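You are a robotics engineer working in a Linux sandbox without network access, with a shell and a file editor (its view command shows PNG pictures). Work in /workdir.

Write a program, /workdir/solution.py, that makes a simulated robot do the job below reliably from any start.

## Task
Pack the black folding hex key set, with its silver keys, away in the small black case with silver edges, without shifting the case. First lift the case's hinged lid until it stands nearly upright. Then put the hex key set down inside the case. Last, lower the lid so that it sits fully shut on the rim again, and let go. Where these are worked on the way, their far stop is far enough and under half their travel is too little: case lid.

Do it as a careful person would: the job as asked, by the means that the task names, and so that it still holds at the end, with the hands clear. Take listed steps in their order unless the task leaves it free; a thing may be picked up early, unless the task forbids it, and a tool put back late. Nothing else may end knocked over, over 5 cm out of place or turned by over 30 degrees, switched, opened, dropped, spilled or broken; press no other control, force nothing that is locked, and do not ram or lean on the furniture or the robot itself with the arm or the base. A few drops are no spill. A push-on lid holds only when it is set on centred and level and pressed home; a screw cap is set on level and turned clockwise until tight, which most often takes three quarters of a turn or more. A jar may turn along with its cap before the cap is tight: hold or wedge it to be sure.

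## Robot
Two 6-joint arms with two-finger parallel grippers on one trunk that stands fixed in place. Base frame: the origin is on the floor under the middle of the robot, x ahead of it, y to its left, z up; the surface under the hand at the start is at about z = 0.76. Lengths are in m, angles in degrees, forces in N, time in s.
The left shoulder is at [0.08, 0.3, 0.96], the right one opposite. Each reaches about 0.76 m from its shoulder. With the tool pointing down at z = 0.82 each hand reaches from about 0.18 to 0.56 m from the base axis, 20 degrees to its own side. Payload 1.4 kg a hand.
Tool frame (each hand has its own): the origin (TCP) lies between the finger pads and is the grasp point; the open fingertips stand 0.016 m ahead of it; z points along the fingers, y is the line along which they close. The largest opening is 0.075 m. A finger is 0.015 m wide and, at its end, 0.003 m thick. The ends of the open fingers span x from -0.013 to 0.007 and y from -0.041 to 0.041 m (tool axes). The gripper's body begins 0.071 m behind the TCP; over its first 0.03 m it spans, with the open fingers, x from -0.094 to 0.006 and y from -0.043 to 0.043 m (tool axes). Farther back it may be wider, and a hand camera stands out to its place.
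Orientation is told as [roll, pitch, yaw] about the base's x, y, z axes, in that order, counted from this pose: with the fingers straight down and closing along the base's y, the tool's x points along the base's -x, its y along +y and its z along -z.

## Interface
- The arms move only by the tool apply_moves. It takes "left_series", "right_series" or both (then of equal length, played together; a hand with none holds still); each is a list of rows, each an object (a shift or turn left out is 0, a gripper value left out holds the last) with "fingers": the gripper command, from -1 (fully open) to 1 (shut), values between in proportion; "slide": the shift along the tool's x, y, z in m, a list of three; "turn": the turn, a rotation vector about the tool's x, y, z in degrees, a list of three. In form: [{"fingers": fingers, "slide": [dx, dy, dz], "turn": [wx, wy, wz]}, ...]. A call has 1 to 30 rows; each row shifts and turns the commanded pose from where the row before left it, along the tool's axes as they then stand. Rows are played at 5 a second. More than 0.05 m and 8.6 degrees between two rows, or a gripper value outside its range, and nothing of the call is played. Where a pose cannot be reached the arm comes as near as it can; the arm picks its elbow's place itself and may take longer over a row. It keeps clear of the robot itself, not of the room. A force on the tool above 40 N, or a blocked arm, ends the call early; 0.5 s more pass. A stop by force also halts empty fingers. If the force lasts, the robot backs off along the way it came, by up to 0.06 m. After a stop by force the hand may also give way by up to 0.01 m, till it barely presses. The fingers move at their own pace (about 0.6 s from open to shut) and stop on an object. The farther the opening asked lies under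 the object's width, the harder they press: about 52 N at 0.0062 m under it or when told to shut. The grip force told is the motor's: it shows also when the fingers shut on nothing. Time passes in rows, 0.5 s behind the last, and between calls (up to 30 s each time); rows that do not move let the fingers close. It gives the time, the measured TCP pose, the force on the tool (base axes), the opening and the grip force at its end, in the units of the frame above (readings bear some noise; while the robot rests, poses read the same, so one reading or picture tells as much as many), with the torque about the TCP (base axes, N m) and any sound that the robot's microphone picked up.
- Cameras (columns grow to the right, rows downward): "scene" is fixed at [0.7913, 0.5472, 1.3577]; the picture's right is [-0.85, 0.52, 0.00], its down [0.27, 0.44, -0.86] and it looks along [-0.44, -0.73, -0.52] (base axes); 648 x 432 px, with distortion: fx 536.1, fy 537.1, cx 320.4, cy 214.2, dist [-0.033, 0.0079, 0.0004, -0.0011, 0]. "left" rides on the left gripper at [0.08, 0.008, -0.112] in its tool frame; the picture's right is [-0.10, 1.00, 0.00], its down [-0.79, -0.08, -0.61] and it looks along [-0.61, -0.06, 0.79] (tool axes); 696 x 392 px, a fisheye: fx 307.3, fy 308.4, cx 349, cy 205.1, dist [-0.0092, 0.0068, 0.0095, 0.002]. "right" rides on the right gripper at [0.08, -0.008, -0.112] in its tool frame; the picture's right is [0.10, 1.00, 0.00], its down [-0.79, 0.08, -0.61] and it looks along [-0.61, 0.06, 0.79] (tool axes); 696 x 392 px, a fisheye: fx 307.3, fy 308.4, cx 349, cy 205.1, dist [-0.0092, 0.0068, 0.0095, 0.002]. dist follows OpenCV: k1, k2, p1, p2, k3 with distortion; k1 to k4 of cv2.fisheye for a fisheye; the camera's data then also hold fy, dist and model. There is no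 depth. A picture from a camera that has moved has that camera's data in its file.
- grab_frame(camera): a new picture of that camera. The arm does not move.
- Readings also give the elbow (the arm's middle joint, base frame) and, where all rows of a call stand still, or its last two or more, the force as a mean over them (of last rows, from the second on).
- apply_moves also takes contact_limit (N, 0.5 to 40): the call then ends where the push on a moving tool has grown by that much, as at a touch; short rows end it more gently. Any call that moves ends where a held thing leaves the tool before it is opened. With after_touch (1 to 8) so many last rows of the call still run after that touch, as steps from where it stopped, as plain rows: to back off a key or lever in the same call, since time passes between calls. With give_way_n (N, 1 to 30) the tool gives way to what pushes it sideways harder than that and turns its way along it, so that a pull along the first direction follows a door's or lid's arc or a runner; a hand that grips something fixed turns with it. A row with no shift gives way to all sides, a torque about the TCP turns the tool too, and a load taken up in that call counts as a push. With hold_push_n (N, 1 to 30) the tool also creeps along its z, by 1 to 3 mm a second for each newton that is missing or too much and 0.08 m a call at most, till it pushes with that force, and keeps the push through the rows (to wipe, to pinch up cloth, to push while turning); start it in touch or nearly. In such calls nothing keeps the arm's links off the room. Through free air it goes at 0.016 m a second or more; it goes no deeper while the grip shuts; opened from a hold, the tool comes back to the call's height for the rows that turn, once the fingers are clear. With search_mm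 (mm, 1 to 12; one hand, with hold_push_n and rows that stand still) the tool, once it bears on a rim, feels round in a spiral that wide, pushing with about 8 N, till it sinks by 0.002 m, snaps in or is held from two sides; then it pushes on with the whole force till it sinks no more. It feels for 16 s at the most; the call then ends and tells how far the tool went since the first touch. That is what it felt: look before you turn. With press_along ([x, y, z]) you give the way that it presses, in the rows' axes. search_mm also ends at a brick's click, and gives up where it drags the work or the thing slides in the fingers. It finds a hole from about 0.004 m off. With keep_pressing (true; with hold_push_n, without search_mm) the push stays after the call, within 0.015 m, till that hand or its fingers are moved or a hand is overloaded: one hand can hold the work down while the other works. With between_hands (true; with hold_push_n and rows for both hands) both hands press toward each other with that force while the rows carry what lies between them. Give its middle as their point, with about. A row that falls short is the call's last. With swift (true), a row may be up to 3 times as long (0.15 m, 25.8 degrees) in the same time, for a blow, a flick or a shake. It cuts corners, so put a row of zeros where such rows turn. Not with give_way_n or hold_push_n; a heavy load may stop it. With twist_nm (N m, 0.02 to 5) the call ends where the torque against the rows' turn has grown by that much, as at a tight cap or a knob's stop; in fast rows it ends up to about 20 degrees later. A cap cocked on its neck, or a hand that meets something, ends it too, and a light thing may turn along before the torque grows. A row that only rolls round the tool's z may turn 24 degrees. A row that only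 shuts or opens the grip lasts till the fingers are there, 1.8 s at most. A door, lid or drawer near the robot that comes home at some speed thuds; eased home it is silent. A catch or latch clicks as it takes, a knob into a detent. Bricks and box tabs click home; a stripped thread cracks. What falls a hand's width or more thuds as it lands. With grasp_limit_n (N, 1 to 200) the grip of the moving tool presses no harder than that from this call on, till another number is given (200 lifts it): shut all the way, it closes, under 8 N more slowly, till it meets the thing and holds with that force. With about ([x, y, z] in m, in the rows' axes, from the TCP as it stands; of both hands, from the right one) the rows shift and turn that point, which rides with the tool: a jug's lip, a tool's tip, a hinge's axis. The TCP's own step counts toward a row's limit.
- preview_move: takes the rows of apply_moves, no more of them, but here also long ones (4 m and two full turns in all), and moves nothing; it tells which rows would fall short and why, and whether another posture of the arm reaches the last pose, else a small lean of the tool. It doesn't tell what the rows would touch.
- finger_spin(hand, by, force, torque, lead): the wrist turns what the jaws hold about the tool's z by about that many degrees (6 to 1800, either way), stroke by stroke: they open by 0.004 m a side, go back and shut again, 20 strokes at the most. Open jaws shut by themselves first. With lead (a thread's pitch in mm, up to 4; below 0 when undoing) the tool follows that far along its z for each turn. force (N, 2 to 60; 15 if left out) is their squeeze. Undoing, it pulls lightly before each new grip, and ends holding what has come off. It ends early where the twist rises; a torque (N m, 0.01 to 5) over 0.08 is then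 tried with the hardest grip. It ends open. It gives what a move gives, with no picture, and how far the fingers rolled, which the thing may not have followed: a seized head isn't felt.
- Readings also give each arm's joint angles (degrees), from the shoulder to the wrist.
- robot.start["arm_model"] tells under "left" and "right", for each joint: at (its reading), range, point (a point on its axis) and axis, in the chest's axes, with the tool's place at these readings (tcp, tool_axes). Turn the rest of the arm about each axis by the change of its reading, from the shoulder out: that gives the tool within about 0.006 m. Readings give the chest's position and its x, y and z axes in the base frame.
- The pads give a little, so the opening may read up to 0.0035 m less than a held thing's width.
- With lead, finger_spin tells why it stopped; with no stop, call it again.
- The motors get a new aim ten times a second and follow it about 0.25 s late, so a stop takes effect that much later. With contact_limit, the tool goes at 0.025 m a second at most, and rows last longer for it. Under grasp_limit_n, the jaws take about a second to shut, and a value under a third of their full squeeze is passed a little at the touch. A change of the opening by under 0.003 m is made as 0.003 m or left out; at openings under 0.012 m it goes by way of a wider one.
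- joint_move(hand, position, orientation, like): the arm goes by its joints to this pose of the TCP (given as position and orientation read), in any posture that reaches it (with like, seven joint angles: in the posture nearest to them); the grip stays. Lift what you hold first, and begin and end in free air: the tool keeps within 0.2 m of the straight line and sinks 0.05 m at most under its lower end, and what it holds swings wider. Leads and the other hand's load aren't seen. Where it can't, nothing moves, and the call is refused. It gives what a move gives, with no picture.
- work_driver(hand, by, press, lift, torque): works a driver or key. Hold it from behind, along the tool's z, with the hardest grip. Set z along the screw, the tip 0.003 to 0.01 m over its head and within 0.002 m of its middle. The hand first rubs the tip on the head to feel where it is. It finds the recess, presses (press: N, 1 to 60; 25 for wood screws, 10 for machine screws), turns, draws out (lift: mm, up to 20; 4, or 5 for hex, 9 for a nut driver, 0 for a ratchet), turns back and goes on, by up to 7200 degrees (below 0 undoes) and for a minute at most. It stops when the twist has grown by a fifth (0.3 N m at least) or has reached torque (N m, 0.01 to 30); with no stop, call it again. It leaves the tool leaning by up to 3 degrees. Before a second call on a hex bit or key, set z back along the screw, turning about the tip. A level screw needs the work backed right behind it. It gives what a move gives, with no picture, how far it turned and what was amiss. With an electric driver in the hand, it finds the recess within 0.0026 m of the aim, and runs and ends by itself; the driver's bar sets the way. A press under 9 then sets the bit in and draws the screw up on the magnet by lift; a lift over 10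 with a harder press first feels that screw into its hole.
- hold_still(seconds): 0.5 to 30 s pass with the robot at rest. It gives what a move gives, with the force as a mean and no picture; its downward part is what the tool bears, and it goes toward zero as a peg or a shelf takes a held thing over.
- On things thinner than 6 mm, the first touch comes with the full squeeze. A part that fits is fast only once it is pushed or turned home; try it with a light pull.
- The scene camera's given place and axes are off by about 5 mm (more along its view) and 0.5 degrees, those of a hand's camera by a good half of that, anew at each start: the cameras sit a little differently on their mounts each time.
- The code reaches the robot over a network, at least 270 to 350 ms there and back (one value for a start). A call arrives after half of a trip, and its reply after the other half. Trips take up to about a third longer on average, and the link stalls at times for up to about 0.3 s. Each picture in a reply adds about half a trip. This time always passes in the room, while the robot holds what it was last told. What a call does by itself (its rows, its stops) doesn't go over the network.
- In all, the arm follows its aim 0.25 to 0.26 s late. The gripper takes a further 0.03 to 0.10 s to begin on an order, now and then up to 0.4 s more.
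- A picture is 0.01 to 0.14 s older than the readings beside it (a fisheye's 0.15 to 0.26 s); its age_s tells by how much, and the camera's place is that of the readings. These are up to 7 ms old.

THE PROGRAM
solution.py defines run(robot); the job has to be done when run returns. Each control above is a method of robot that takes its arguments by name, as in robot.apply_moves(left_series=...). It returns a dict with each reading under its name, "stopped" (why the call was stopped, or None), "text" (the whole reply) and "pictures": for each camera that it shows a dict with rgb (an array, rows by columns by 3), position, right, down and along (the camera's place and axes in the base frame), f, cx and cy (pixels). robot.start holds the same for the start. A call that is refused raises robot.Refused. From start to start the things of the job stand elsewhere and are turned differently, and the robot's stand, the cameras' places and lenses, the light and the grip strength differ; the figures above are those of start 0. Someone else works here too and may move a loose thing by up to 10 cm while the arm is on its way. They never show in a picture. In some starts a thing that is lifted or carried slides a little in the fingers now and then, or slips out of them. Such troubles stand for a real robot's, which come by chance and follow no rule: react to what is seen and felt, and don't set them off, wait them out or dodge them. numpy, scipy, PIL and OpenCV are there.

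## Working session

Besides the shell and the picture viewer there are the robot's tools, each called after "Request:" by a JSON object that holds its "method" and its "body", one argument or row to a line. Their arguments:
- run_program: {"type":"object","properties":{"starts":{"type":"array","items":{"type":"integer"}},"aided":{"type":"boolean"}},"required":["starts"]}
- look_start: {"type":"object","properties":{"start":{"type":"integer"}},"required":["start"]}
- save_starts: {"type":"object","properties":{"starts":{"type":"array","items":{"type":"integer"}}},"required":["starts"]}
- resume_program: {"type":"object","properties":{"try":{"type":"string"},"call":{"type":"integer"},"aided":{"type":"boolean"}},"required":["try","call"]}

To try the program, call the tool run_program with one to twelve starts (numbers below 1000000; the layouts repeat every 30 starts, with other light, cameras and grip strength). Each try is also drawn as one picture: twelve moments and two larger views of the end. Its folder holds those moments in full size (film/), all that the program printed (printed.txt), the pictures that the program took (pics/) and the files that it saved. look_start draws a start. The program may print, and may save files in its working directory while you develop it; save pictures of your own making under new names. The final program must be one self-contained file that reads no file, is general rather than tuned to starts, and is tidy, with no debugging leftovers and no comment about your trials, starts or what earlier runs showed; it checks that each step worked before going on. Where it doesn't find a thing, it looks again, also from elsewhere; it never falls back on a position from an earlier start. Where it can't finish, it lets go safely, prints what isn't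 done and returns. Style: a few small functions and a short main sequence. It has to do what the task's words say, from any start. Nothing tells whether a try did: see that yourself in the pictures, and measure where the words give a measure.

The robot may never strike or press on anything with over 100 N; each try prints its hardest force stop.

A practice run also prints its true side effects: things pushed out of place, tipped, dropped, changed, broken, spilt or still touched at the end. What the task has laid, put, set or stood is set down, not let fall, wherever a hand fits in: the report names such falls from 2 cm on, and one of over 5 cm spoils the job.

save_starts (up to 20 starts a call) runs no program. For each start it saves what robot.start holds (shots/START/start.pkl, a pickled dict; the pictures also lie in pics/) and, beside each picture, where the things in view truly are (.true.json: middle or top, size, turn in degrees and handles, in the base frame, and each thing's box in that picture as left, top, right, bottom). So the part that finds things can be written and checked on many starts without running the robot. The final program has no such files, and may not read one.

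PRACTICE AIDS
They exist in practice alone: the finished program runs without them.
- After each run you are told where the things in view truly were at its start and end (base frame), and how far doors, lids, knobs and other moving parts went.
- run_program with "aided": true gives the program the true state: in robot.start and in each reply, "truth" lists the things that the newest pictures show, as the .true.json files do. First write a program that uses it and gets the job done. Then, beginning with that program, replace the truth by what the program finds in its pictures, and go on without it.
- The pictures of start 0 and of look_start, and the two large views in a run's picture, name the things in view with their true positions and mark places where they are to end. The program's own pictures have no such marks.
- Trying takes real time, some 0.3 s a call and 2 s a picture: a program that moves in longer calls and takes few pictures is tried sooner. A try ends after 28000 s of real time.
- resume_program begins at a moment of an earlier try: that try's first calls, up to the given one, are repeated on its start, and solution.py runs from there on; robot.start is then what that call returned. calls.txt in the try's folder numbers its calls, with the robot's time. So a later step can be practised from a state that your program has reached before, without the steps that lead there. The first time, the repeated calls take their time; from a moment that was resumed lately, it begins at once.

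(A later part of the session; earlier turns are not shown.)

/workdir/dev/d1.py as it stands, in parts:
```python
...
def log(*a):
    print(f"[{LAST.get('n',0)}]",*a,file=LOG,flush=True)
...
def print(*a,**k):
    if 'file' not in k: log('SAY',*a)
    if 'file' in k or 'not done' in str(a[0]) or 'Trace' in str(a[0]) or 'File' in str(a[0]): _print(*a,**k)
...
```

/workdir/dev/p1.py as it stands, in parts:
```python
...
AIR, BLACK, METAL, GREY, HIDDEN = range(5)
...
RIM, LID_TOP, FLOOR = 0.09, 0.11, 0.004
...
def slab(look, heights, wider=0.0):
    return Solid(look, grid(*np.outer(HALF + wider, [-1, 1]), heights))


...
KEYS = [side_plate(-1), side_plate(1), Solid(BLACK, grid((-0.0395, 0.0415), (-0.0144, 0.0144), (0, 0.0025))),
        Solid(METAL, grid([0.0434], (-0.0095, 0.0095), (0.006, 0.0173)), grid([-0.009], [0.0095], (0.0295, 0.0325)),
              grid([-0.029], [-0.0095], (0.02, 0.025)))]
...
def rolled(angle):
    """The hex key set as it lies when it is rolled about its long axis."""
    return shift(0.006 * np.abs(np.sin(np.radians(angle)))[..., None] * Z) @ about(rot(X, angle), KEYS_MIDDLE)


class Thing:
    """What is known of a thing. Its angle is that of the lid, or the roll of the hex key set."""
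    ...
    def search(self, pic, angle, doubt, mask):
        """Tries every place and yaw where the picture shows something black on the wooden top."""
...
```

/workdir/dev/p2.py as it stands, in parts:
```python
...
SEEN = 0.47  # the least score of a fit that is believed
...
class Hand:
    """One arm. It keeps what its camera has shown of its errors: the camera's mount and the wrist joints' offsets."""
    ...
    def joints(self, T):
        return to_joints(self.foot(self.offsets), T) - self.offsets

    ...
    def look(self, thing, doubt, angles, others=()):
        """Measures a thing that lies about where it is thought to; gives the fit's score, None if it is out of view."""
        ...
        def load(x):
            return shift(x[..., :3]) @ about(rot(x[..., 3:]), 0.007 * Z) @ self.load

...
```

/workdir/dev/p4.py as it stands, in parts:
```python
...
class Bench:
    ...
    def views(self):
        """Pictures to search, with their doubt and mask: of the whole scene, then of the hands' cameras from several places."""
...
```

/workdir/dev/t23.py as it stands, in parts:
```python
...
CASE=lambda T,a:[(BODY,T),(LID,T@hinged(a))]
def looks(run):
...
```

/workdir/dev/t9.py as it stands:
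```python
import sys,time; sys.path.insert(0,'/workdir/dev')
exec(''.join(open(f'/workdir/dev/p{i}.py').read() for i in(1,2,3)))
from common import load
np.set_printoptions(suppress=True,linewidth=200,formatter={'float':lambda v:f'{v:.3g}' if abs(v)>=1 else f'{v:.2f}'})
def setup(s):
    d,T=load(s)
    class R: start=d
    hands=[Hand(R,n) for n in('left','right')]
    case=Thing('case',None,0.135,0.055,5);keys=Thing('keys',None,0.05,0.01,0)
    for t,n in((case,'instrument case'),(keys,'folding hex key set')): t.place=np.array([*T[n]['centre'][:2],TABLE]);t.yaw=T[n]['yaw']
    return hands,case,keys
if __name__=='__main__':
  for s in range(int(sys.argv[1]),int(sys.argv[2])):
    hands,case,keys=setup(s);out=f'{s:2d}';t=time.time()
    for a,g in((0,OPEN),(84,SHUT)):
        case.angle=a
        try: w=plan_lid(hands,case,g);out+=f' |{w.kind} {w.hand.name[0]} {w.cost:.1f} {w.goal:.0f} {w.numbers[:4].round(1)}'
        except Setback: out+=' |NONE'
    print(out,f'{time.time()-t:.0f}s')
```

```bash
cd /workdir/dev; export OMP_NUM_THREADS=1 OPENBLAS_NUM_THREADS=1; cat > t46.py <<'E'
# survey looks: score of the right and the reversed way round
from t23 import *
import copy
class Fake:
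    def __init__(s,d,n): s.d,s.n=d,n
    def hold_still(s,**k): return None
    def grab_frame(s,**k): return {'pictures':{s.n:s.d}}
Hand.check=lambda s,r:None
def mk(name):
    return Thing('case',CASE,0.135,0.055,5) if name=='case' else Thing('hex key set', lambda T, a: [(KEYS, T @ rolled(a))], 0.05, 0.01, 0)
def hid(others): return [([slab(HIDDEN,h,0.004)],T) for h,T in zip(((0,RIM),(RIM,LID_TOP)),others)]
if __name__=='__main__':
 for run in sys.argv[1:]:
    out=[]
    for r,d,h in looks(run):
        name,p,yaw,a=r['thing'];T=r['truth']
        if r['doubt']<0.01 or not r['score'] or r['score']<SEEN or not hasattr(h,'play_left'): continue
        t=T.get('instrument case' if name=='case' else 'folding hex key set')
        if not t or name=='case' and abs(T['case lid']['now'])>3 or name!='case' and t['tilt']>10: continue
        if abs((yaw-t['yaw']+180)%360-180)>90: yaw+=180;flag='!'
        else: flag=''
        h.robot=Fake(d,h.name);sc=[]
        for f in (0,180):
            th=mk(name);th.place,th.yaw,th.angle=p,yaw+f,0;sc.append(copy.copy(h).look(th,0.012,[0],hid(r['others'])) or 0)
        out.append(f"{name[0]}{flag}{sc[0]:.2f}/{sc[0]-sc[1]:+.2f}")
    print(run[8:],*out[:9],flush=True)
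E
(timeout 550 python3 t46.py ../runs/026* > /tmp/a.txt 2>&1 & timeout 550 python3 t46.py ../runs/025* ../runs/021* ../runs/023* > /tmp/b.txt 2>&1; wait); cat /tmp/a.txt /tmp/b.txt
```

```text
026_start63 c0.92/+0.11 h0.74/+0.19 c0.82/+0.06
026_start68 c0.84/+0.07 h0.74/+0.10 c0.88/+0.11
026_start69 c0.91/+0.06 h0.80/+0.27 h0.78/+0.18 h0.76/+0.23 h0.73/+0.25 h0.65/+0.07 h0.79/+0.10
026_start71 c0.95/+0.15 c0.93/+0.14 c0.95/+0.15 h0.76/+0.25
026_start75 c0.84/+0.09 h0.83/+0.35
026_start77 c0.92/+0.20 h0.71/+0.30 h0.73/+0.25 h0.63/+0.23 c0.93/+0.11
026_start80 c0.87/+0.06 h0.68/+0.24 c0.92/+0.15
026_start83 c0.88/+0.05 c0.88/+0.09 h0.81/+0.21 c0.88/+0.07
026_start85 c!0.89/+0.09 c!0.84/+0.04 c!0.91/+0.10 c!0.94/+0.10 c!0.91/+0.07 c!0.94/+0.07 c!0.90/+0.05 c!0.91/+0.06 c!0.94/+0.09
026_start86 c0.81/+0.10 h0.75/+0.10 c0.93/+0.12
025_start17 c0.93/+0.13 c0.95/+0.06 c0.93/+0.16 c0.94/+0.11 c0.89/+0.16 c0.94/+0.12
025_start23 c0.89/+0.06 c0.93/+0.09 c0.88/+0.06 c0.89/+0.08 c0.93/+0.11 c0.89/+0.06 c0.94/+0.12
025_start26 c0.77/+0.07 c0.94/+0.14 c0.79/+0.08 c0.94/+0.14 c0.79/+0.08 c0.11/-0.53 c0.90/+0.11
025_start38 c0.85/+0.08 c0.90/+0.10 c0.95/+0.13 c0.87/+0.08 c0.90/+0.11 c0.44/-0.31 c0.94/+0.13
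025_start55 c0.89/+0.08 c0.94/+0.09 c0.91/+0.07 c0.93/+0.16 c0.91/+0.08 c0.94/+0.15
021_start11 c0.92/+0.15 h0.79/+0.13 c0.91/+0.10
021_start17 c0.92/+0.13 h0.78/+0.20 c0.92/+0.10
021_start25 c0.93/+0.06 h0.68/+0.09 c0.91/+0.11
021_start8 c0.86/+0.10 h0.69/+0.10 c0.88/+0.10
023_start20 c0.89/+0.05 c0.84/+0.10 c0.89/+0.05 c0.93/+0.13 c0.92/+0.06 c0.91/+0.11 c0.91/+0.05 c0.89/+0.12
023_start25 c0.92/+0.08 c0.93/+0.09 c0.90/+0.08 c0.91/+0.09 c0.92/+0.07 c0.95/+0.13 c0.92/+0.07 c0.92/+0.15
023_start8 c0.86/+0.06 c0.95/+0.11 c0.87/+0.08 c0.96/+0.13 c0.89/+0.08 c0.94/+0.09 c0.90/+0.09 c0.91/+0.08
```

```bash
cd /workdir; grep -v "search\|r travel \[0.0 -50" runs/026_start69/log.txt | sed -n '33,150p' | sed 's/lid [0-9-]* case \[[^]]*\] y[0-9-]*//' | cut -c1-150
```

```text
[45] r case 12 q0.78 [-6.6 -2.2 -0.9 -0.1 0.1 -0.1 -0.2 -1.6] a82.4  hex [206.6 22.5 10.0] y-112 t0
[45] pickplan left 53.8 [27.2 -43.2 0.8 20.0 197.4 -49.9 13.4 10.7 -5.0]
[47] regrasp 14.3 left [-34.9 -37.0 0.9 1.7 -184.2 -96.2 -102.0]
[47] l grip 0.075 {} -> 0.0751  hex [206.6 22.5 10.0] y-112 t0
[48] l travel [-21.0 55.0 35.0 42.0 -10.0 15.0] [0.0 -0.5 0.5 0.1 0.6 -0.2] 
[50] l hex  12 q0.81 [-5.7 -0.4 -0.7 -0.8 -2.1 0.1 -4.0 0.0] a0.0  hex [206.6 22.5 10.0] y-112 t0
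[51] l grip 0.05 {} -> 0.05  hex [206.6 22.5 10.0] y-112 t0
[54] l travel [-20.0 73.0 15.0 45.0 -14.0 26.0] [-0.2 -0.7 0.5 0.3 0.2 -0.4] 
[56]   move [-1.6 1.0 -8.7] 50.0 [3.9 -2.1 -0.4]  hex [206.6 22.5 10.0] y-112 t0
[58] l hex  3 q0.79 [-0.4 0.2 -0.2 0.0 -0.1 -0.1 0.1 0.0] a0.0  hex [206.6 22.5 10.0] y-112 t0
[60]   move [-0.2 -0.0 -4.1] 50.0 [0.6 -0.6 2.0]  hex [206.6 22.5 10.0] y-112 t0
[62] l hex  3 q0.76 [-0.7 -1.1 -0.5 -0.1 -0.1 0.0 -0.1 0.0] a0.0  hex [206.6 22.5 10.0] y-112 t0
[64]   move [-0.4 0.9 -0.0] 50.0 [16.1 -6.1 -2.8]  hex [206.6 22.5 10.0] y-112 t0
[65] l grip 0 {} -> 0.0303  hex [207.0 21.6 10.0] y-113 t0
[67] STOP stopped in row 9 (left hand): the held thing left the tool; the commanded pose is now the measured one
[67] SAY laying the hex key set ready: stopped in row 9 (left hand): the held thing left the tool; the commanded pose is now the measured one
[72] pickplan left 63.3 [-14.2 -41.4 0.7 17.5 201.2 -50.0 7.4 11.8 -5.0]
[73] l grip 0.075 {} -> 0.0751  hex [208.6 25.5 10.0] y-112 t0
[74] l travel [-21.0 54.0 37.0 41.0 -9.0 19.0] [-0.0 -0.5 0.9 0.1 0.4 -0.5] 
[76] l hex  12 q0.80 [-4.5 -2.9 -0.7 -0.9 -0.1 0.1 -0.2 0.0] a0.0  hex [208.6 25.5 10.0] y-112 t0
[76] pickplan left 62.9 [-4.6 -41.3 0.9 9.2 203.6 -48.2 9.2 16.9 -8.3]
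[77] l grip 0.05 {} -> 0.05  hex [208.6 25.5 10.0] y-112 t0
[80] l travel [-23.0 73.0 16.0 37.0 -9.0 27.0] [0.2 0.0 -1.4 1.7 0.0 -0.1] 
[82]   move [-1.9 1.8 -12.9] 50.0 [2.3 -0.1 1.9]  hex [208.6 25.5 10.0] y-112 t0
[84] l hex  3 q0.66 [-2.1 -0.0 0.4 0.2 0.1 -0.1 0.2 0.0] a0.0  hex [208.6 25.5 10.0] y-112 t0
[85]   move [-0.7 -0.7 -0.0] 50.0 [8.7 -2.3 -1.5]  hex [208.6 25.5 10.0] y-112 t0
[87] l hex  3 q0.67 [-0.7 -0.8 0.2 0.0 0.0 0.0 0.0 0.0] a0.0  hex [208.6 25.5 10.0] y-112 t0
[88]   move [-0.9 0.4 -0.1] 50.0 [0.4 0.6 1.8]  hex [208.6 25.5 10.0] y-112 t0
[89] l grip 0 {} -> 0.0306  hex [208.5 23.3 12.0] y-112 t6
[91]   move [-6.4 3.4 -20.5] 30.6 [0.2 -1.5 -2.4]  hex [208.5 30.9 45.0] y-112 t6
[93] l load q0.79 [-2.1 -0.1 -1.3 0.0 0.5 -0.3]   hex [209.4 31.3 46.0] y-112 t6
[93] placing [203.6 -49.4 8.1 15.2 -8.4] low 146 mid [15.2 -8.4 188.7]
[96] l travel [-21.0 56.0 35.0 33.0 -19.0 -2.0] [-0.2 -0.3 0.3 1.2 0.4 0.2] OUT 0
[98] l case 12 q0.86 [-0.3 -4.5 -1.4 -1.0 0.1 -0.1 -0.4 -0.5] a81.9  hex [168.6 66.1 131.0] y-97 t20
[100] l load q0.82 [-0.1 0.0 0.0 0.3 0.0 -0.1]   hex [168.6 66.1 131.0] y-97 t20
[100] placing [204.9 -50.0 8.1 13.0 -8.4] low 147 mid [13.0 -8.4 189.7]
[103] l travel [-28.0 77.0 12.0 -16.0 -55.0 7.0] [-0.1 0.7 -0.7 1.4 0.3 0.1] OUT 0
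[105]   move [0.4 -0.5 0.6] 30.6 [1.4 -0.4 -1.5]  hex [11.0 -10.5 221.0] y-156 t50
[107] l case 3 out of view  hex [11.0 -10.5 221.0] y-156 t50
[109] l load q0.83 [0.0 -0.2 0.1 0.2 0.4 -0.0]   hex [11.0 -10.5 221.0] y-156 t50
[109] placing [204.1 -49.8 8.1 14.7 -7.0] low 147 mid [14.7 -7.0 189.8]
[111]   move [-1.3 -0.9 -7.2] 30.3 [9.8 -5.7 -4.3]  hex [14.3 -8.1 190.0] y-154 t46
[113] l case 3 q0.82 [-0.4 1.3 1.1 0.0 -0.1 0.0 0.5 -1.9] a80.0  hex [14.3 -8.1 193.0] y-155 t46
[115] l load q0.86 [1.7 0.0 -0.2 0.1 3.5 0.1]   hex [14.3 -8.1 193.0] y-155 t46
[115] placing [202.1 -50.0 10.7 17.1 -8.6] low 150 mid [17.1 -8.6 193.3]
[117]   move [0.0 1.6 2.4] 30.3 [1.0 -1.5 -3.1]  hex [14.3 -8.1 225.0] y-155 t47
[120] l travel [-23.0 72.0 22.0 32.0 -8.0 27.0] [0.1 -0.6 1.2 0.4 0.2 -0.1] OUT 0
[122]   move [3.3 -1.3 3.9] 30.3 [-6.2 2.5 0.6]  hex [209.6 20.5 14.0] y-111 t9
[123] l grip 0.05 {} -> 0.0503  hex [210.9 20.0 10.0] y-112 t0
[124]   move [-0.7 0.8 -2.3] 50.3 [2.7 -0.7 -1.6]  hex [210.9 20.0 10.0] y-112 t0
[124] SAY putting the hex key set in: the set cannot be put in as it is held
[126] pickplan left 75.9 [-19.8 -39.5 0.3 17.8 205.3 -48.6 7.9 -8.9 -11.9]
[127] l grip 0.075 {} -> 0.0751  hex [210.9 20.0 10.0] y-112 t0
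[128] l travel [-22.0 55.0 36.0 41.0 -7.0 14.0] [0.1 -0.4 0.5 0.1 0.3 -0.3] 
[130] l hex  12 q0.76 [-4.4 -1.5 0.0 -0.7 0.1 0.1 -0.3 0.0] a0.0  hex [210.9 20.0 10.0] y-112 t0
[130] pickplan left 73.6 [-1.7 -41.4 0.0 13.3 205.0 -50.0 9.3 29.8 -12.3]
[131] l grip 0.05 {} -> 0.05  hex [210.9 20.0 10.0] y-112 t0
[134] l travel [-24.0 73.0 16.0 35.0 -5.0 30.0] [0.1 0.0 -1.4 1.4 0.1 -0.2] 
[136]   move [-2.0 0.3 -7.9] 50.0 [-0.1 0.3 0.2]  hex [210.9 20.0 10.0] y-112 t0
[138] l hex  3 q0.74 [-2.3 -2.3 0.2 0.2 0.1 -0.1 0.3 0.0] a0.0  hex [210.9 20.0 10.0] y-112 t0
[140]   move [-0.1 -0.2 -0.6] 50.0 [4.0 -1.4 -0.9]  hex [210.9 20.0 10.0] y-112 t0
[142] l hex  3 q0.64 [0.5 0.2 0.8 -0.1 0.1 0.0 -0.1 0.0] a0.0  hex [210.9 20.0 10.0] y-112 t0
[144]   move [1.5 0.7 0.5] 50.0 [7.1 -2.9 -1.7]  hex [210.9 20.0 10.0] y-112 t0
[145] l grip 0 {} -> 0.0309  hex [211.3 19.1 12.0] y-112 t5
[147]   move [-3.1 1.8 -8.0] 30.9 [-9.1 3.0 -2.2]  hex [211.2 24.5 56.0] y-112 t5
[149] l load q0.50 [0.9 -0.3 1.2 0.1 2.3 -0.1]   hex [211.2 24.5 56.0] y-112 t5
[149] placing [203.7 -50.0 9.2 17.4 -10.8] low 143 mid [17.4 -10.8 185.6]
[151] STOP stopped (left hand): the held thing left the tool; the commanded pose is now the measured one
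[151] SAY putting the hex key set in: stopped (left hand): the held thing left the tool; the commanded pose is now the measured one
[154] pickplan left 64.0 [23.7 -39.5 0.9 19.1 203.5 -50.0 13.5 4.0 -10.4]
[155] l grip 0.075 {} -> 0.0751  hex [221.0 44.9 10.0] y-121 t0
[156] l travel [-20.0 55.0 35.0 45.0 -10.0 19.0] [0.0 -0.7 0.7 -0.4 0.4 -0.2] 
[158] l hex  12 q0.73 [-4.1 -0.8 -1.0 -0.8 -0.2 -0.0 -0.2 0.0] a0.0  hex [221.0 44.9 10.0] y-121 t0
[158] pickplan left 64.0 [13.1 -38.6 0.9 17.2 203.9 -50.0 12.4 9.4 -10.8]
[159] l grip 0.05 {} -> 0.05  hex [221.0 44.9 10.0] y-121 t0
[160] l travel [-24.0 67.0 27.0 31.0 -7.0 39.0] [0.0 -0.8 0.6 0.4 -0.1 -0.1] 
[162]   move [-0.1 1.3 -1.4] 50.0 [-10.8 4.0 -1.3]  hex [221.0 44.9 10.0] y-121 t0
[164] l hex  3 q0.73 [0.4 1.3 0.9 0.1 0.1 -0.0 0.1 0.0] a0.0  hex [221.0 44.9 10.0] y-121 t0
[165]   move [-0.0 0.7 -1.4] 50.0 [-9.6 2.9 2.4]  hex [221.0 44.9 10.0] y-121 t0
[167] l hex  3 q0.71 [-1.1 -0.7 -0.7 -0.1 0.0 0.1 -0.0 0.0] a0.0  hex [221.0 44.9 10.0] y-121 t0
[169]   move [1.7 0.8 0.9] 50.0 [5.7 -2.0 -1.3]  hex [221.0 44.9 10.0] y-121 t0
[170] l grip 0 {} -> 0.0313  hex [220.9 42.7 12.0] y-121 t7
[172]   move [-4.1 -0.2 -6.7] 30.9 [-2.2 -0.3 -4.1]  hex [219.2 51.8 53.0] y-121 t6
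[174] l load q0.43 [0.6 -0.2 1.3 0.0 3.0 -0.1]   hex [219.2 51.8 54.0] y-121 t6
[174] placing [202.6 -50.0 11.8 7.3 -9.0] low 129 mid [7.3 -9.0 172.7]
[176] STOP stopped (left hand): the held thing left the tool; the commanded pose is now the measured one
[176] SAY putting the hex key set in: stopped (left hand): the held thing left the tool; the commanded pose is now the measured one
[179] pickplan right 28.4 [-23.0 -26.9 -0.0 20.0 9.9 -20.4 -88.9 -0.9 -7.4]
[180] r grip 0.075 {} -> 0.0745  hex [213.7 85.3 15.0] y-96 t90
[181] r travel [36.0 56.0 33.0 54.0 1.0 -100.0] [0.1 -0.7 1.2 -0.8 -0.4 0.1] 
[183] r hex  12 q0.83 [-4.2 2.7 -0.7 -0.1 -0.2 -0.1 -0.1 0.0] a-90.0  hex [213.7 85.3 15.0] y-96 t90
[183] pickplan right 27.3 [-35.0 -34.4 -0.3 18.5 8.7 -9.6 -89.8 3.6 -8.6]
[184] r grip 0.05 {} -> 0.0496  hex [213.7 85.3 15.0] y-96 t90
[187] r travel [47.0 78.0 13.0 49.0 -28.0 -105.0] [0.1 -0.2 -0.7 0.9 0.2 0.2] 
[189]   move [-0.2 0.8 -1.3] 49.6 [-4.9 -4.9 0.5]  hex [213.7 85.3 15.0] y-96 t90
[191] r hex  3 q0.73 [-2.1 -1.3 0.2 0.1 0.1 0.0 -0.0 0.0] a-90.0  hex [213.7 85.3 15.0] y-96 t90
[193]   move [-1.5 -1.4 -4.8] 49.6 [-9.0 -10.4 0.5]  hex [213.7 85.3 15.0] y-96 t90
[195] r hex  3 q0.68 [0.4 0.4 0.4 0.1 0.1 0.1 0.1 0.0] a-90.0  hex [213.7 85.3 15.0] y-96 t90
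[196]   move [0.2 -0.2 -1.1] 49.6 [-3.6 -2.7 1.8]  hex [213.7 85.3 15.0] y-96 t90
[197] r grip 0 {} -> 0.0201  hex [212.2 83.6 18.0] y-95 t70
[199]   move [-0.4 -0.6 1.8] 20.1 [-5.8 -7.3 -1.8]  hex [212.9 87.1 70.0] y-95 t71
[201] r load q0.83 [0.2 0.5 -1.7 0.1 -0.7 0.2]   hex [212.9 87.1 71.0] y-95 t71
[201] placing [3.0 1.6 -85.6 -1.9 -12.2] low 83 mid [-1.9 -12.2 100.3]
[203] REFUSED joint_move it found no way there; nothing moved
[206] r travel [5.0 41.0 34.0 54.0 4.0 96.0] [0.1 0.5 1.1 1.1 -0.2 -0.3] OUT 0
[208] r case 12 q0.47 [-3.0 6.8 -1.8 0.8 -0.5 -0.2 0.1 -1.8] a78.2  hex [18.5 -41.0 250.0] y6 t125
[211] STOP stopped (right hand): the held thing left the tool; the commanded pose is now the measured one
[211] SAY putting the hex key set in: stopped (right hand): the held thing left the tool; the commanded pose is now the measured one
[214] pickplan right 11.7 [-34.4 18.1 -0.2 -6.2 180.3 50.0 -9.9 -16.6 -8.4]
[215] r grip 0.075 {} -> 0.0751  hex [-193.8 126.3 10.0] y108 t0
[216] r travel [2.0 18.0 91.0 46.0 1.0 1.0] [-0.1 -0.6 0.6 -0.3 -0.3 -0.1] 
[218] r hex  12 q0.64 [-13.5 -0.1 1.6 0.3 0.1 -0.2 0.0 0.0] a0.0  hex [-193.8 126.3 10.0] y108 t0
[218] pickplan right 15.0 [-25.8 19.9 -0.4 7.6 181.9 48.9 -9.7 -1.4 -7.5]
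[219] r grip 0.05 {} -> 0.05  hex [-193.8 126.3 10.0] y108 t0
[220] r travel [5.0 23.0 98.0 27.0 -9.0 7.0] [-0.2 -0.5 -0.4 0.3 0.5 -0.4] 
[222]   move [-1.2 -0.4 0.9] 50.0 [2.1 0.1 -2.5]  hex [-193.8 126.3 10.0] y108 t0
[224] r hex  3 q0.70 [2.8 0.7 0.3 0.1 0.2 -0.0 0.1 0.0] a0.0  hex [-193.8 126.3 10.0] y108 t0
[225]   move [0.4 0.6 -0.1] 50.0 [-2.0 -1.2 1.3]  hex [-193.8 126.3 10.0] y108 t0
```

```bash
cd /workdir; cat > dev/vw.py <<'E'
# vw.py run tag... : tiles of views.png whose log lines match (by order of tiles)
import sys,re,cv2,numpy as np
run=sys.argv[1];v=cv2.imread(run+'/views.png');tiles=[v[r:r+320,c:c+320] for r in range(0,v.shape[0],320) for c in range(0,1920,320)]
L=[l for l in open(run+'/log.txt') if re.search(r' q[\d.]+ \[',l)]
sel=[t for t,l in zip(tiles,L) if any(re.search(p,l) for p in sys.argv[2:])][:18]
while len(sel)%6: sel.append(sel[0]*0)
cv2.imwrite('/workdir/viz/a.png',np.vstack([np.hstack(sel[i:i+6]) for i in range(0,len(sel),6)]))
E
python3 dev/vw.py runs/026_start69 '^\[(58|62|93|149|174|201|208|224|227|228|229|25\d|26\d)\] . '; grep -v "search\|r travel \[0.0 -50" runs/026_start69/log.txt | sed -n '151,185p' | sed 's/lid [0-9-]* case \[[^]]*\] y[0-9-]*//' | cut -c1-130; sed -n '66,68p;150,152p' runs/026_start69/calls.txt | cut -c1-300
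```

```text
[227] r hex  3 q0.67 [-1.2 -0.0 0.7 0.0 0.1 -0.0 0.0 0.0] a0.0  hex [-193.8 126.3 10.0] y108 t0
[228]   move [0.3 -0.2 -0.9] 50.0 [1.7 -0.3 1.1]  hex [-193.8 126.3 10.0] y108 t0
[229] r grip 0 {} -> 0.0313  hex [-192.8 126.7 10.0] y109 t0
[231] STOP stopped in row 7 (right hand): the held thing left the tool; the commanded pose is now the measured one
[231] SAY putting the hex key set in: stopped in row 7 (right hand): the held thing left the tool; the commanded pose is now the m
[234] pickplan right 14.9 [-31.1 30.2 -0.3 -0.7 179.6 37.2 -11.9 6.1 -8.2]
[235] r grip 0.075 {} -> 0.0748  hex [-194.7 125.9 10.0] y113 t0
[236] r travel [2.0 6.0 106.0 35.0 1.0 2.0] [-0.0 -0.7 0.7 0.1 -0.4 -0.2] 
[238] r hex  12 q0.79 [-7.3 -0.3 0.6 -0.0 -0.0 0.0 0.0 0.0] a0.0  hex [-194.7 125.9 10.0] y113 t0
[238] pickplan right 15.7 [-18.1 22.9 -1.0 -6.0 183.8 46.0 -9.1 -12.1 -6.2]
[239] r grip 0.05 {} -> 0.0496  hex [-194.7 125.9 10.0] y113 t0
[240] r travel [-2.0 18.0 106.0 20.0 7.0 1.0] [0.1 -0.6 0.1 0.2 -0.5 0.2] 
[242]   move [1.3 0.9 1.6] 49.6 [-5.1 -0.8 -0.9]  hex [-194.7 125.9 10.0] y113 t0
[244] r hex  3 q0.68 [0.4 -1.3 1.2 0.2 0.1 -0.4 0.1 0.0] a0.0  hex [-194.7 125.9 10.0] y113 t0
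[246]   move [2.4 0.2 1.4] 49.6 [-4.6 0.4 -0.6]  hex [-194.7 125.9 10.0] y113 t0
[248] r hex  3 q0.52 [0.9 -0.3 -0.2 -0.2 -0.1 0.0 -0.2 0.0] a0.0  hex [-194.7 125.9 10.0] y113 t0
[250]   move [-1.2 1.1 0.4] 49.6 [-4.6 -0.1 1.2]  hex [-194.7 125.9 10.0] y113 t0
[251] r grip 0 {} -> 0.0313  hex [-195.6 125.6 10.0] y113 t0
[253]   move [-0.6 -0.8 -2.1] 31.3 [-0.2 -0.9 -2.7]  hex [-197.3 127.0 60.0] y112 t0
[255] r load q0.48 [-1.4 -0.1 0.3 0.3 -0.2 0.1]   hex [-196.4 127.4 60.0] y112 t0
[255] placing [182.3 45.6 -9.4 -8.0 -7.0] low 45 mid [-8.0 -7.0 86.6]
[258] r travel [-9.0 48.0 35.0 53.0 30.0 -39.0] [0.1 0.0 0.4 0.9 -0.6 -0.1] OUT 0
[260] r case 12 q0.75 [-2.5 4.9 0.3 0.9 -0.6 1.1 0.4 -1.6] a78.4  hex [-158.6 -71.7 172.0] y152 t18
[262] r load q0.53 [0.1 -0.1 -0.0 0.4 -0.1 0.0]   hex [-158.6 -71.7 172.0] y152 t18
[262] placing [181.4 50.0 -11.5 -12.3 -7.1] low 54 mid [-12.3 -7.1 96.8]
[263] r travel [-2.0 62.0 19.0 63.0 72.0 -58.0] [0.0 0.2 -0.8 1.2 -1.2 -0.2] OUT 0
[265]   move [1.3 -1.4 -0.2] 30.9 [-3.7 1.3 0.0]  hex [-9.0 -7.1 179.0] y-177 t48
[267] r case 3 out of view  hex [-9.0 -7.1 179.0] y-177 t48
[269] r load q0.47 [-0.3 -0.3 0.8 0.2 -0.4 0.1]   hex [-9.0 -7.1 179.0] y-177 t48
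[269] placing [180.8 46.9 -10.0 -14.3 -8.1] low 47 mid [-14.3 -8.1 88.4]
[271]   move [-0.1 -2.0 -8.6] 30.9 [-10.5 2.4 -2.5]  hex [-14.3 -7.2 149.0] y-178 t44
[273] r case 3 q0.83 [-0.9 -0.8 -0.5 0.0 -0.2 0.2 -0.2 -0.2] a78.3  hex [-14.3 -7.2 149.0] y-178 t44
[275] r load q0.40 [-1.8 -0.4 1.4 -0.2 -5.1 -0.5]   hex [-14.3 -7.2 149.0] y-178 t44
[275] placing [175.3 50.0 -14.6 -14.1 -8.6] low 45 mid [-14.1 -8.6 89.1]
[277]   move [1.2 0.8 4.1] 30.9 [-0.6 -0.7 0.8]  hex [-16.2 -8.0 147.0] y178 t43
66 146.8 s hold_still
67 149.4 s apply_moves
68 151.2 s hold_still
150 297.1 s joint_move
151 297.9 s joint_move
152 299.8 s hold_still
```

View /workdir/viz/a.png

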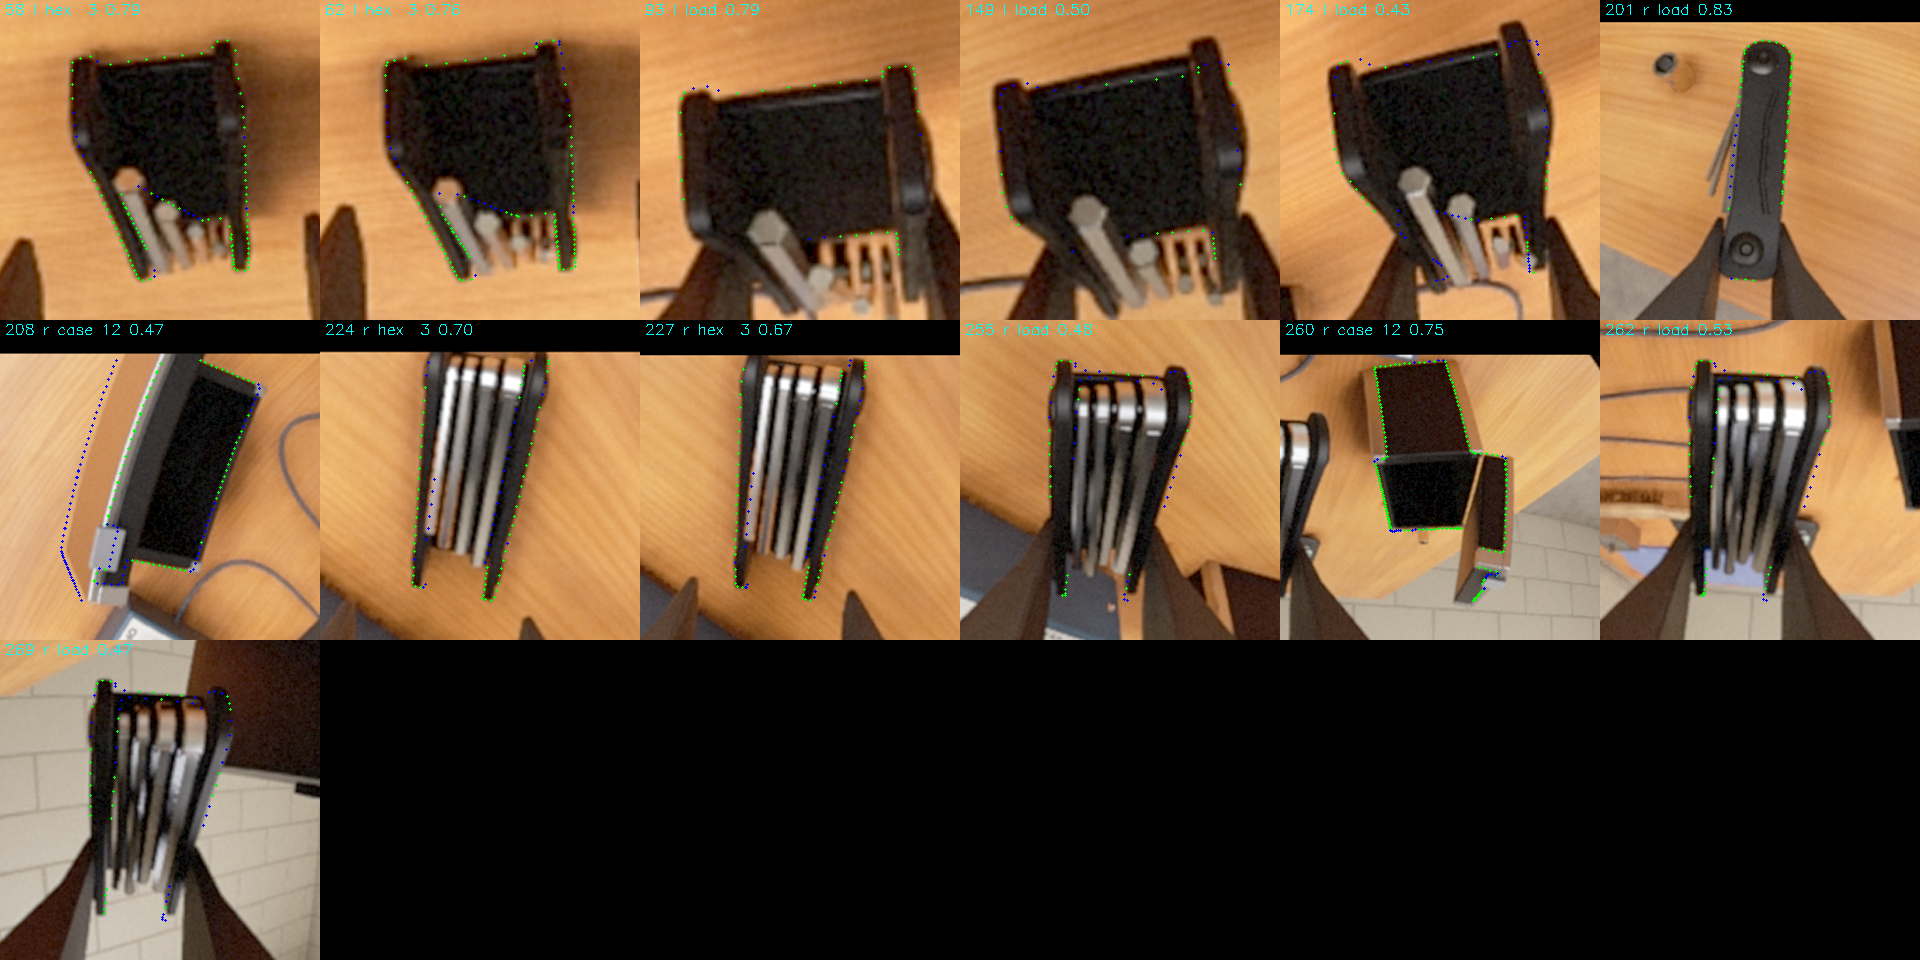

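```bash
cd /workdir; grep -v "search\|r travel \[0.0 -50" runs/026_start77/log.txt | awk -F'[][]' '$2>=66 && $2<=112 || $2>=153 && $2<=171' | sed 's/lid [0-9-]* case \[[^]]*\] y[0-9-]*//' | cut -c1-230;  python3 dev/vw.py runs/026_start77 '^\[(7\d|8\d|9\d|10\d|15\d|16\d)\] . '
```

```text
[67] l case 12 q0.82 [3.6 1.5 -0.6 -0.5 -0.1 0.7 0.3 3.2] a87.2  hex [-61.2 -121.9 10.0] y16 t0
[67] pickplan left 14.1 [-33.7 14.6 -0.5 14.4 187.9 48.4 -30.5 -12.1 -2.3]
[67] pickplan left 16.2 [31.4 -29.6 0.2 9.6 8.6 -12.5 39.6 -5.0 -0.7]
[68] l grip 0.075 {} -> 0.0749  hex [-61.2 -121.9 10.0] y16 t0
[69] l travel [-13.0 52.0 36.0 57.0 -19.0 57.0] [-0.1 -0.7 1.8 -0.5 0.5 -0.2] 
[71] l hex  12 q0.74 [-10.4 -7.5 -0.7 -0.9 -0.1 -0.1 -0.3 0.0] a0.0  hex [-61.2 -121.9 10.0] y16 t0
[71] pickplan left 14.8 [31.4 -31.9 1.0 3.6 10.4 -31.3 30.5 -0.2 -0.3]
[72] l grip 0.05 {} -> 0.0499  hex [-61.2 -121.9 10.0] y16 t0
[75] l travel [-17.0 72.0 11.0 64.0 -29.0 68.0] [-0.0 -1.6 1.5 -1.6 0.4 -0.2] 
[77]   move [7.8 -1.7 28.2] 49.9 [-11.1 3.6 -1.3]  hex [-60.6 -119.7 10.0] y18 t0
[79] l hex  3 q0.40 [12.8 -2.6 1.7 0.9 0.7 -0.6 0.2 0.0] a0.0  hex [-60.6 -119.7 10.0] y18 t0
[79] SAY putting the hex key set in: the hex key set was not clearly seen from close by
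[80]   move [-1.4 -0.6 -7.5] 49.9 [-10.0 3.1 1.1]  hex [-60.6 -119.7 10.0] y18 t0
[80] pickplan left 17.7 [9.5 -30.2 0.9 3.1 9.5 -8.1 39.7 2.7 0.4]
[81] l grip 0.075 {} -> 0.0749  hex [-60.6 -119.7 10.0] y18 t0
[84] l travel [-15.0 52.0 34.0 60.0 -18.0 58.0] [-0.2 -0.2 0.0 0.1 -0.1 0.4] 
[86] l hex  12 q0.73 [2.7 -0.8 -0.4 1.3 -0.1 -0.2 0.3 0.0] a0.0  hex [-60.6 -119.7 10.0] y18 t0
[86] pickplan left 18.2 [29.4 -40.0 0.0 0.7 9.6 -12.8 37.0 4.0 0.2]
[87] l grip 0.05 {} -> 0.0499  hex [-60.6 -119.7 10.0] y18 t0
[90] l travel [-14.0 74.0 10.0 63.0 -37.0 67.0] [-0.2 -1.3 1.0 -1.4 0.4 -0.2] 
[92] STOP stopped in row 2 (left hand): the force on the tool passed its limit at 40 N (the readings are from after the stop); the commanded pose is now the measured one
[92] SAY putting the hex key set in: stopped in row 2 (left hand): the force on the tool passed its limit at 40 N (the readings are from after the stop); the commanded pose is now the measured one
[93] STOP stopped in row 6 (left hand): the force on the tool passed its limit at 40 N (the readings are from after the stop); the commanded pose is now the measured one
[93] SAY putting the hex key set in: stopped in row 6 (left hand): the force on the tool passed its limit at 40 N (the readings are from after the stop); the commanded pose is now the measured one
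[93] pickplan left 15.8 [25.1 -33.3 1.0 11.3 9.8 -30.9 30.5 -4.3 -0.3]
[94] l grip 0.075 {} -> 0.0749  hex [-60.6 -115.6 10.0] y21 t0
[97] l travel [-13.0 49.0 41.0 54.0 -19.0 51.0] [-0.2 -0.6 0.1 -0.1 -0.2 0.1] 
[99] l hex  12 q0.63 [4.1 -2.0 -1.0 1.1 -0.2 -0.1 0.3 0.0] a0.0  hex [-60.6 -115.6 10.0] y21 t0
[99] pickplan left 17.3 [23.3 -27.5 1.0 7.0 11.7 -38.5 28.3 -8.4 0.9]
[100] l grip 0.05 {} -> 0.0499  hex [-60.6 -115.6 10.0] y21 t0
[103] l travel [-18.0 69.0 17.0 58.0 -22.0 65.0] [0.1 -0.6 0.5 -0.4 0.1 -0.4] 
[105]   move [2.3 -0.5 10.7] 49.9 [14.4 -3.6 -0.6]  hex [-60.6 -115.6 10.0] y21 t0
[107] l hex  3 q0.72 [5.6 -4.6 1.7 0.8 0.5 -0.1 0.6 0.0] a0.0  hex [-60.6 -115.6 10.0] y21 t0
[109]   move [0.1 0.0 -0.7] 49.9 [0.8 -0.6 0.0]  hex [-60.6 -115.6 10.0] y21 t0
[111] l hex  3 q0.74 [2.0 -0.5 0.4 0.3 0.0 0.0 0.2 0.0] a0.0  hex [-60.6 -115.6 10.0] y21 t0
[153] plan pinch left 2.2 37.498400698502984 [-0.3 75.0 0.0 -0.1 -1.0 0.0]
[154] l grip 0.075 {} -> 0.0749  hex [9.6 -2.0 20.0] y-18 t90
[155] l travel [-10.0 48.0 37.0 38.0 -30.0 12.0] [0.2 -0.5 1.9 -2.3 0.7 -0.5] 
[157] l case 12 q0.74 [-4.3 -2.9 -1.6 0.6 -0.6 0.2 0.5 3.3] a87.3  hex [9.6 -2.0 20.0] y-18 t90
[158] l grip 0.034 {} -> 0.0343  hex [9.6 -2.0 20.0] y-18 t90
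[161] l travel [-22.0 57.0 37.0 -7.0 9.0 -2.0] [-0.1 -0.5 0.4 0.1 -0.2 0.1] 
[162]   move [-1.1 -1.0 -3.7] 34.3 [-6.6 1.1 1.0]  hex [9.6 -2.0 20.0] y-18 t90
[164] l case 3 q0.82 [3.3 8.6 -0.2 -0.2 -0.1 0.2 -0.2 0.4] a87.7  hex [9.6 -2.0 20.0] y-18 t90
[165]   move [-0.8 0.3 -2.0] 34.3 [-9.2 2.5 0.5]  hex [9.6 -2.0 20.0] y-18 t90
[167] l case 3 q0.83 [0.5 -0.3 -0.0 -0.1 0.1 0.0 -0.1 0.1] a87.7  hex [9.6 -2.0 20.0] y-18 t90
[169]   move [0.2 1.5 -3.6] 34.3 [9.5 -3.6 -0.4]  hex [9.6 -2.0 20.0] y-18 t90
[170]   move [0.8 -0.3 3.0] 34.3 [-6.3 2.7 1.0]  hex [9.6 -2.0 20.0] y-18 t90
[171] l grip 0 {'force': 4.5} -> 0.0  hex [9.6 -2.0 20.0] y-18 t90
[171] SAY shutting the lid: the fingers missed the tab
```

View /workdir/viz/a.png

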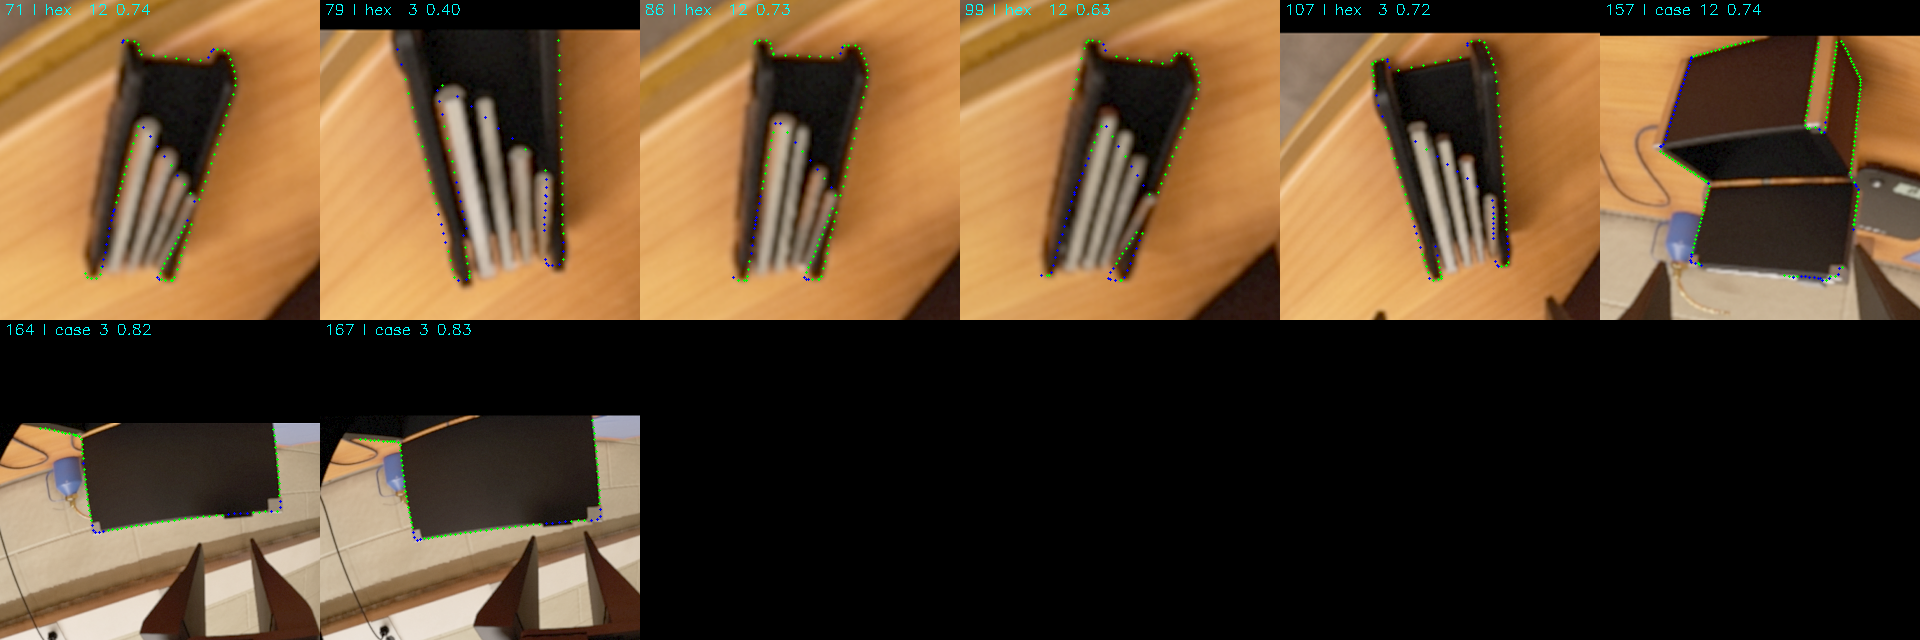

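```bash
cd /workdir; python3 - <<'E'
import pickle,numpy as np
np.set_printoptions(suppress=True,linewidth=200,formatter={'float':lambda v:f'{v:6.1f}'})
for run in ('026_start77','026_start69'):
  J=pickle.load(open(f'runs/{run}/joints.pkl','rb'));n=0
  for i,(name,k,aim,read,want,f,gap,ld) in enumerate(J):
    if want[2]<17 and n<22: n+=1;print(i,name[0],k,'want',want[1:4],'aim-w',(aim-want)[1:4],'read-w',(read-want)[1:4],f[:3])
  print()
E
grep -n "range" -o start0/*.json 2>/dev/null | head -2; python3 - <<'E'
import pickle
d=pickle.load(open('/workdir/shots/0/start.pkl','rb'))
print([ (j.get('range')) for j in d['arm_model']['left']['joints']] if 'joints' in d['arm_model']['left'] else d['arm_model']['left'])
E
```

```text
46 l j want [  72.1   11.3   63.6] aim-w [   0.0    0.0    0.0] read-w [  -1.6    1.5   -1.6] [ -11.9    2.6   -0.5]
47 l f want [  71.2   15.3   60.4] aim-w [   1.1    0.4   -0.3] read-w [   1.4    0.1   -0.1] [   5.1   -1.1    0.3]
48 l f want [  71.2   15.3   60.4] aim-w [  -1.9   -0.3    0.3] read-w [  -2.2   -1.4    0.5] [ -11.1    3.6   -1.3]
49 l f want [  70.5   12.8   62.0] aim-w [   1.5    0.4    0.1] read-w [   0.5    0.6   -0.5] [ -10.0    3.1    1.1]
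55 l j want [  73.9    9.9   63.1] aim-w [   0.0    0.0    0.0] read-w [  -1.3    1.0   -1.4] [ -12.4    2.5    0.2]
56 l f want [  73.0   14.0   59.9] aim-w [   1.1    0.4   -0.3] read-w [   0.7    0.6    0.6] [  -8.1    1.3    0.6]
73 l j want [  66.2   15.4   20.9] aim-w [   0.0    0.0    0.0] read-w [  -0.3    0.6    0.2] [ -16.2    3.9   -3.4]

35 l j want [  72.6   15.1   44.5] aim-w [   0.0    0.0    0.0] read-w [  -0.7    0.5    0.3] [ -11.4    4.5   -0.4]
48 l j want [  73.4   15.7   36.6] aim-w [   0.0    0.0    0.0] read-w [   0.0   -1.4    1.7] [  -6.5    1.9    0.7]
53 l f want [  73.1   14.9   37.9] aim-w [   0.9   -0.1   -0.3] read-w [   0.3    2.9   -1.2] [   0.2   -1.5   -2.4]
59 l j want [  77.3   12.2  -16.3] aim-w [   0.0    0.0    0.0] read-w [   0.7   -0.7    1.4] [  12.3   -5.7   -1.5]
60 l f want [  77.3   13.3  -17.4] aim-w [  -1.1    0.4   -0.3] read-w [   0.0    0.4    1.3] [   8.8   -4.8   -2.9]
61 l f want [  77.3   13.3  -17.4] aim-w [  -0.1   -0.7   -1.1] read-w [   0.5   -1.4    1.1] [   1.4   -0.4   -1.5]
62 l f want [  78.2   16.2  -21.7] aim-w [   0.8    1.0   -1.7] read-w [   0.5    0.6   -0.2] [   3.2   -1.7    0.9]
63 l f want [  78.2   16.2  -21.7] aim-w [  -1.7   -0.2   -1.0] read-w [   0.2    0.4    0.6] [   9.8   -5.7   -4.3]
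64 l f want [  77.6   11.8  -16.5] aim-w [  -1.8   -0.5   -1.4] read-w [  -1.4    2.8   -2.1] [   1.0   -1.5   -3.1]
75 l j want [  73.3   16.1   34.7] aim-w [   0.0    0.0    0.0] read-w [   0.0   -1.4    1.4] [ -10.0    4.2    1.6]
82 l f want [  72.7   15.8   35.4] aim-w [  -1.3    0.2   -0.2] read-w [   0.8   -0.4    0.9] [  -9.1    3.0   -2.2]
98 r j want [  77.8   13.4   49.0] aim-w [   0.0    0.0    0.0] read-w [  -0.2   -0.7    0.9] [  -6.4   -6.6    0.7]
99 r f want [  78.2   15.0   47.1] aim-w [   1.1    0.4   -0.3] read-w [  -0.8    3.1   -1.4] [   0.2    1.0    0.3]
100 r f want [  78.2   15.0   47.1] aim-w [   1.6   -2.3    1.1] read-w [   1.0   -1.7    0.9] [  -4.9   -4.9    0.5]
104 r f want [  77.4   13.1   49.5] aim-w [  -1.2   -1.1    0.5] read-w [  -0.7    0.7    0.1] [  -5.8   -7.3   -1.8]

{'at': [0.28, 26.59, 0.0, 93.01, 60.11, 89.69, -0.24], 'range': [[-148.0, 173.0], [-88.0, 118.0], [0.0, 0.0], [2.0, 175.0], [-88.0, 88.0], [2.0, 178.0], [-118.0, 118.0]], 'point': [[0.06, 0.3, -0.0409], [0.08, 0.2999, 0.0], [0.08, 0.2999, 0.0], [0.1982, 0.2993, 0.2361], [0.4408, 0.2981, 0.1673], [0.4807, 0.2979, 0.0935], [0.4414, 0.2979, 0.058]], 'axis': [[0.0, 0.0, -1.0], [0.0049, 1.0, 0.0], [0.0, 0.0, 0.0], [0.0049, 1.0, 0.0], [0.0049, 1.0, 0.0], [1.0, -0.0049, 0.0051], [-0.0051, 0.0054, 1.0]], 'slides': [False, False, False, False, False, False, False], 'tcp': [0.3981, 0.2976, -0.0733], 'tool_axes': [[-0.9999, 0.0091, -0.0051], [0.0092, 0.9999, -0.0054], [0.0051, -0.0054, -1.0]]}
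```

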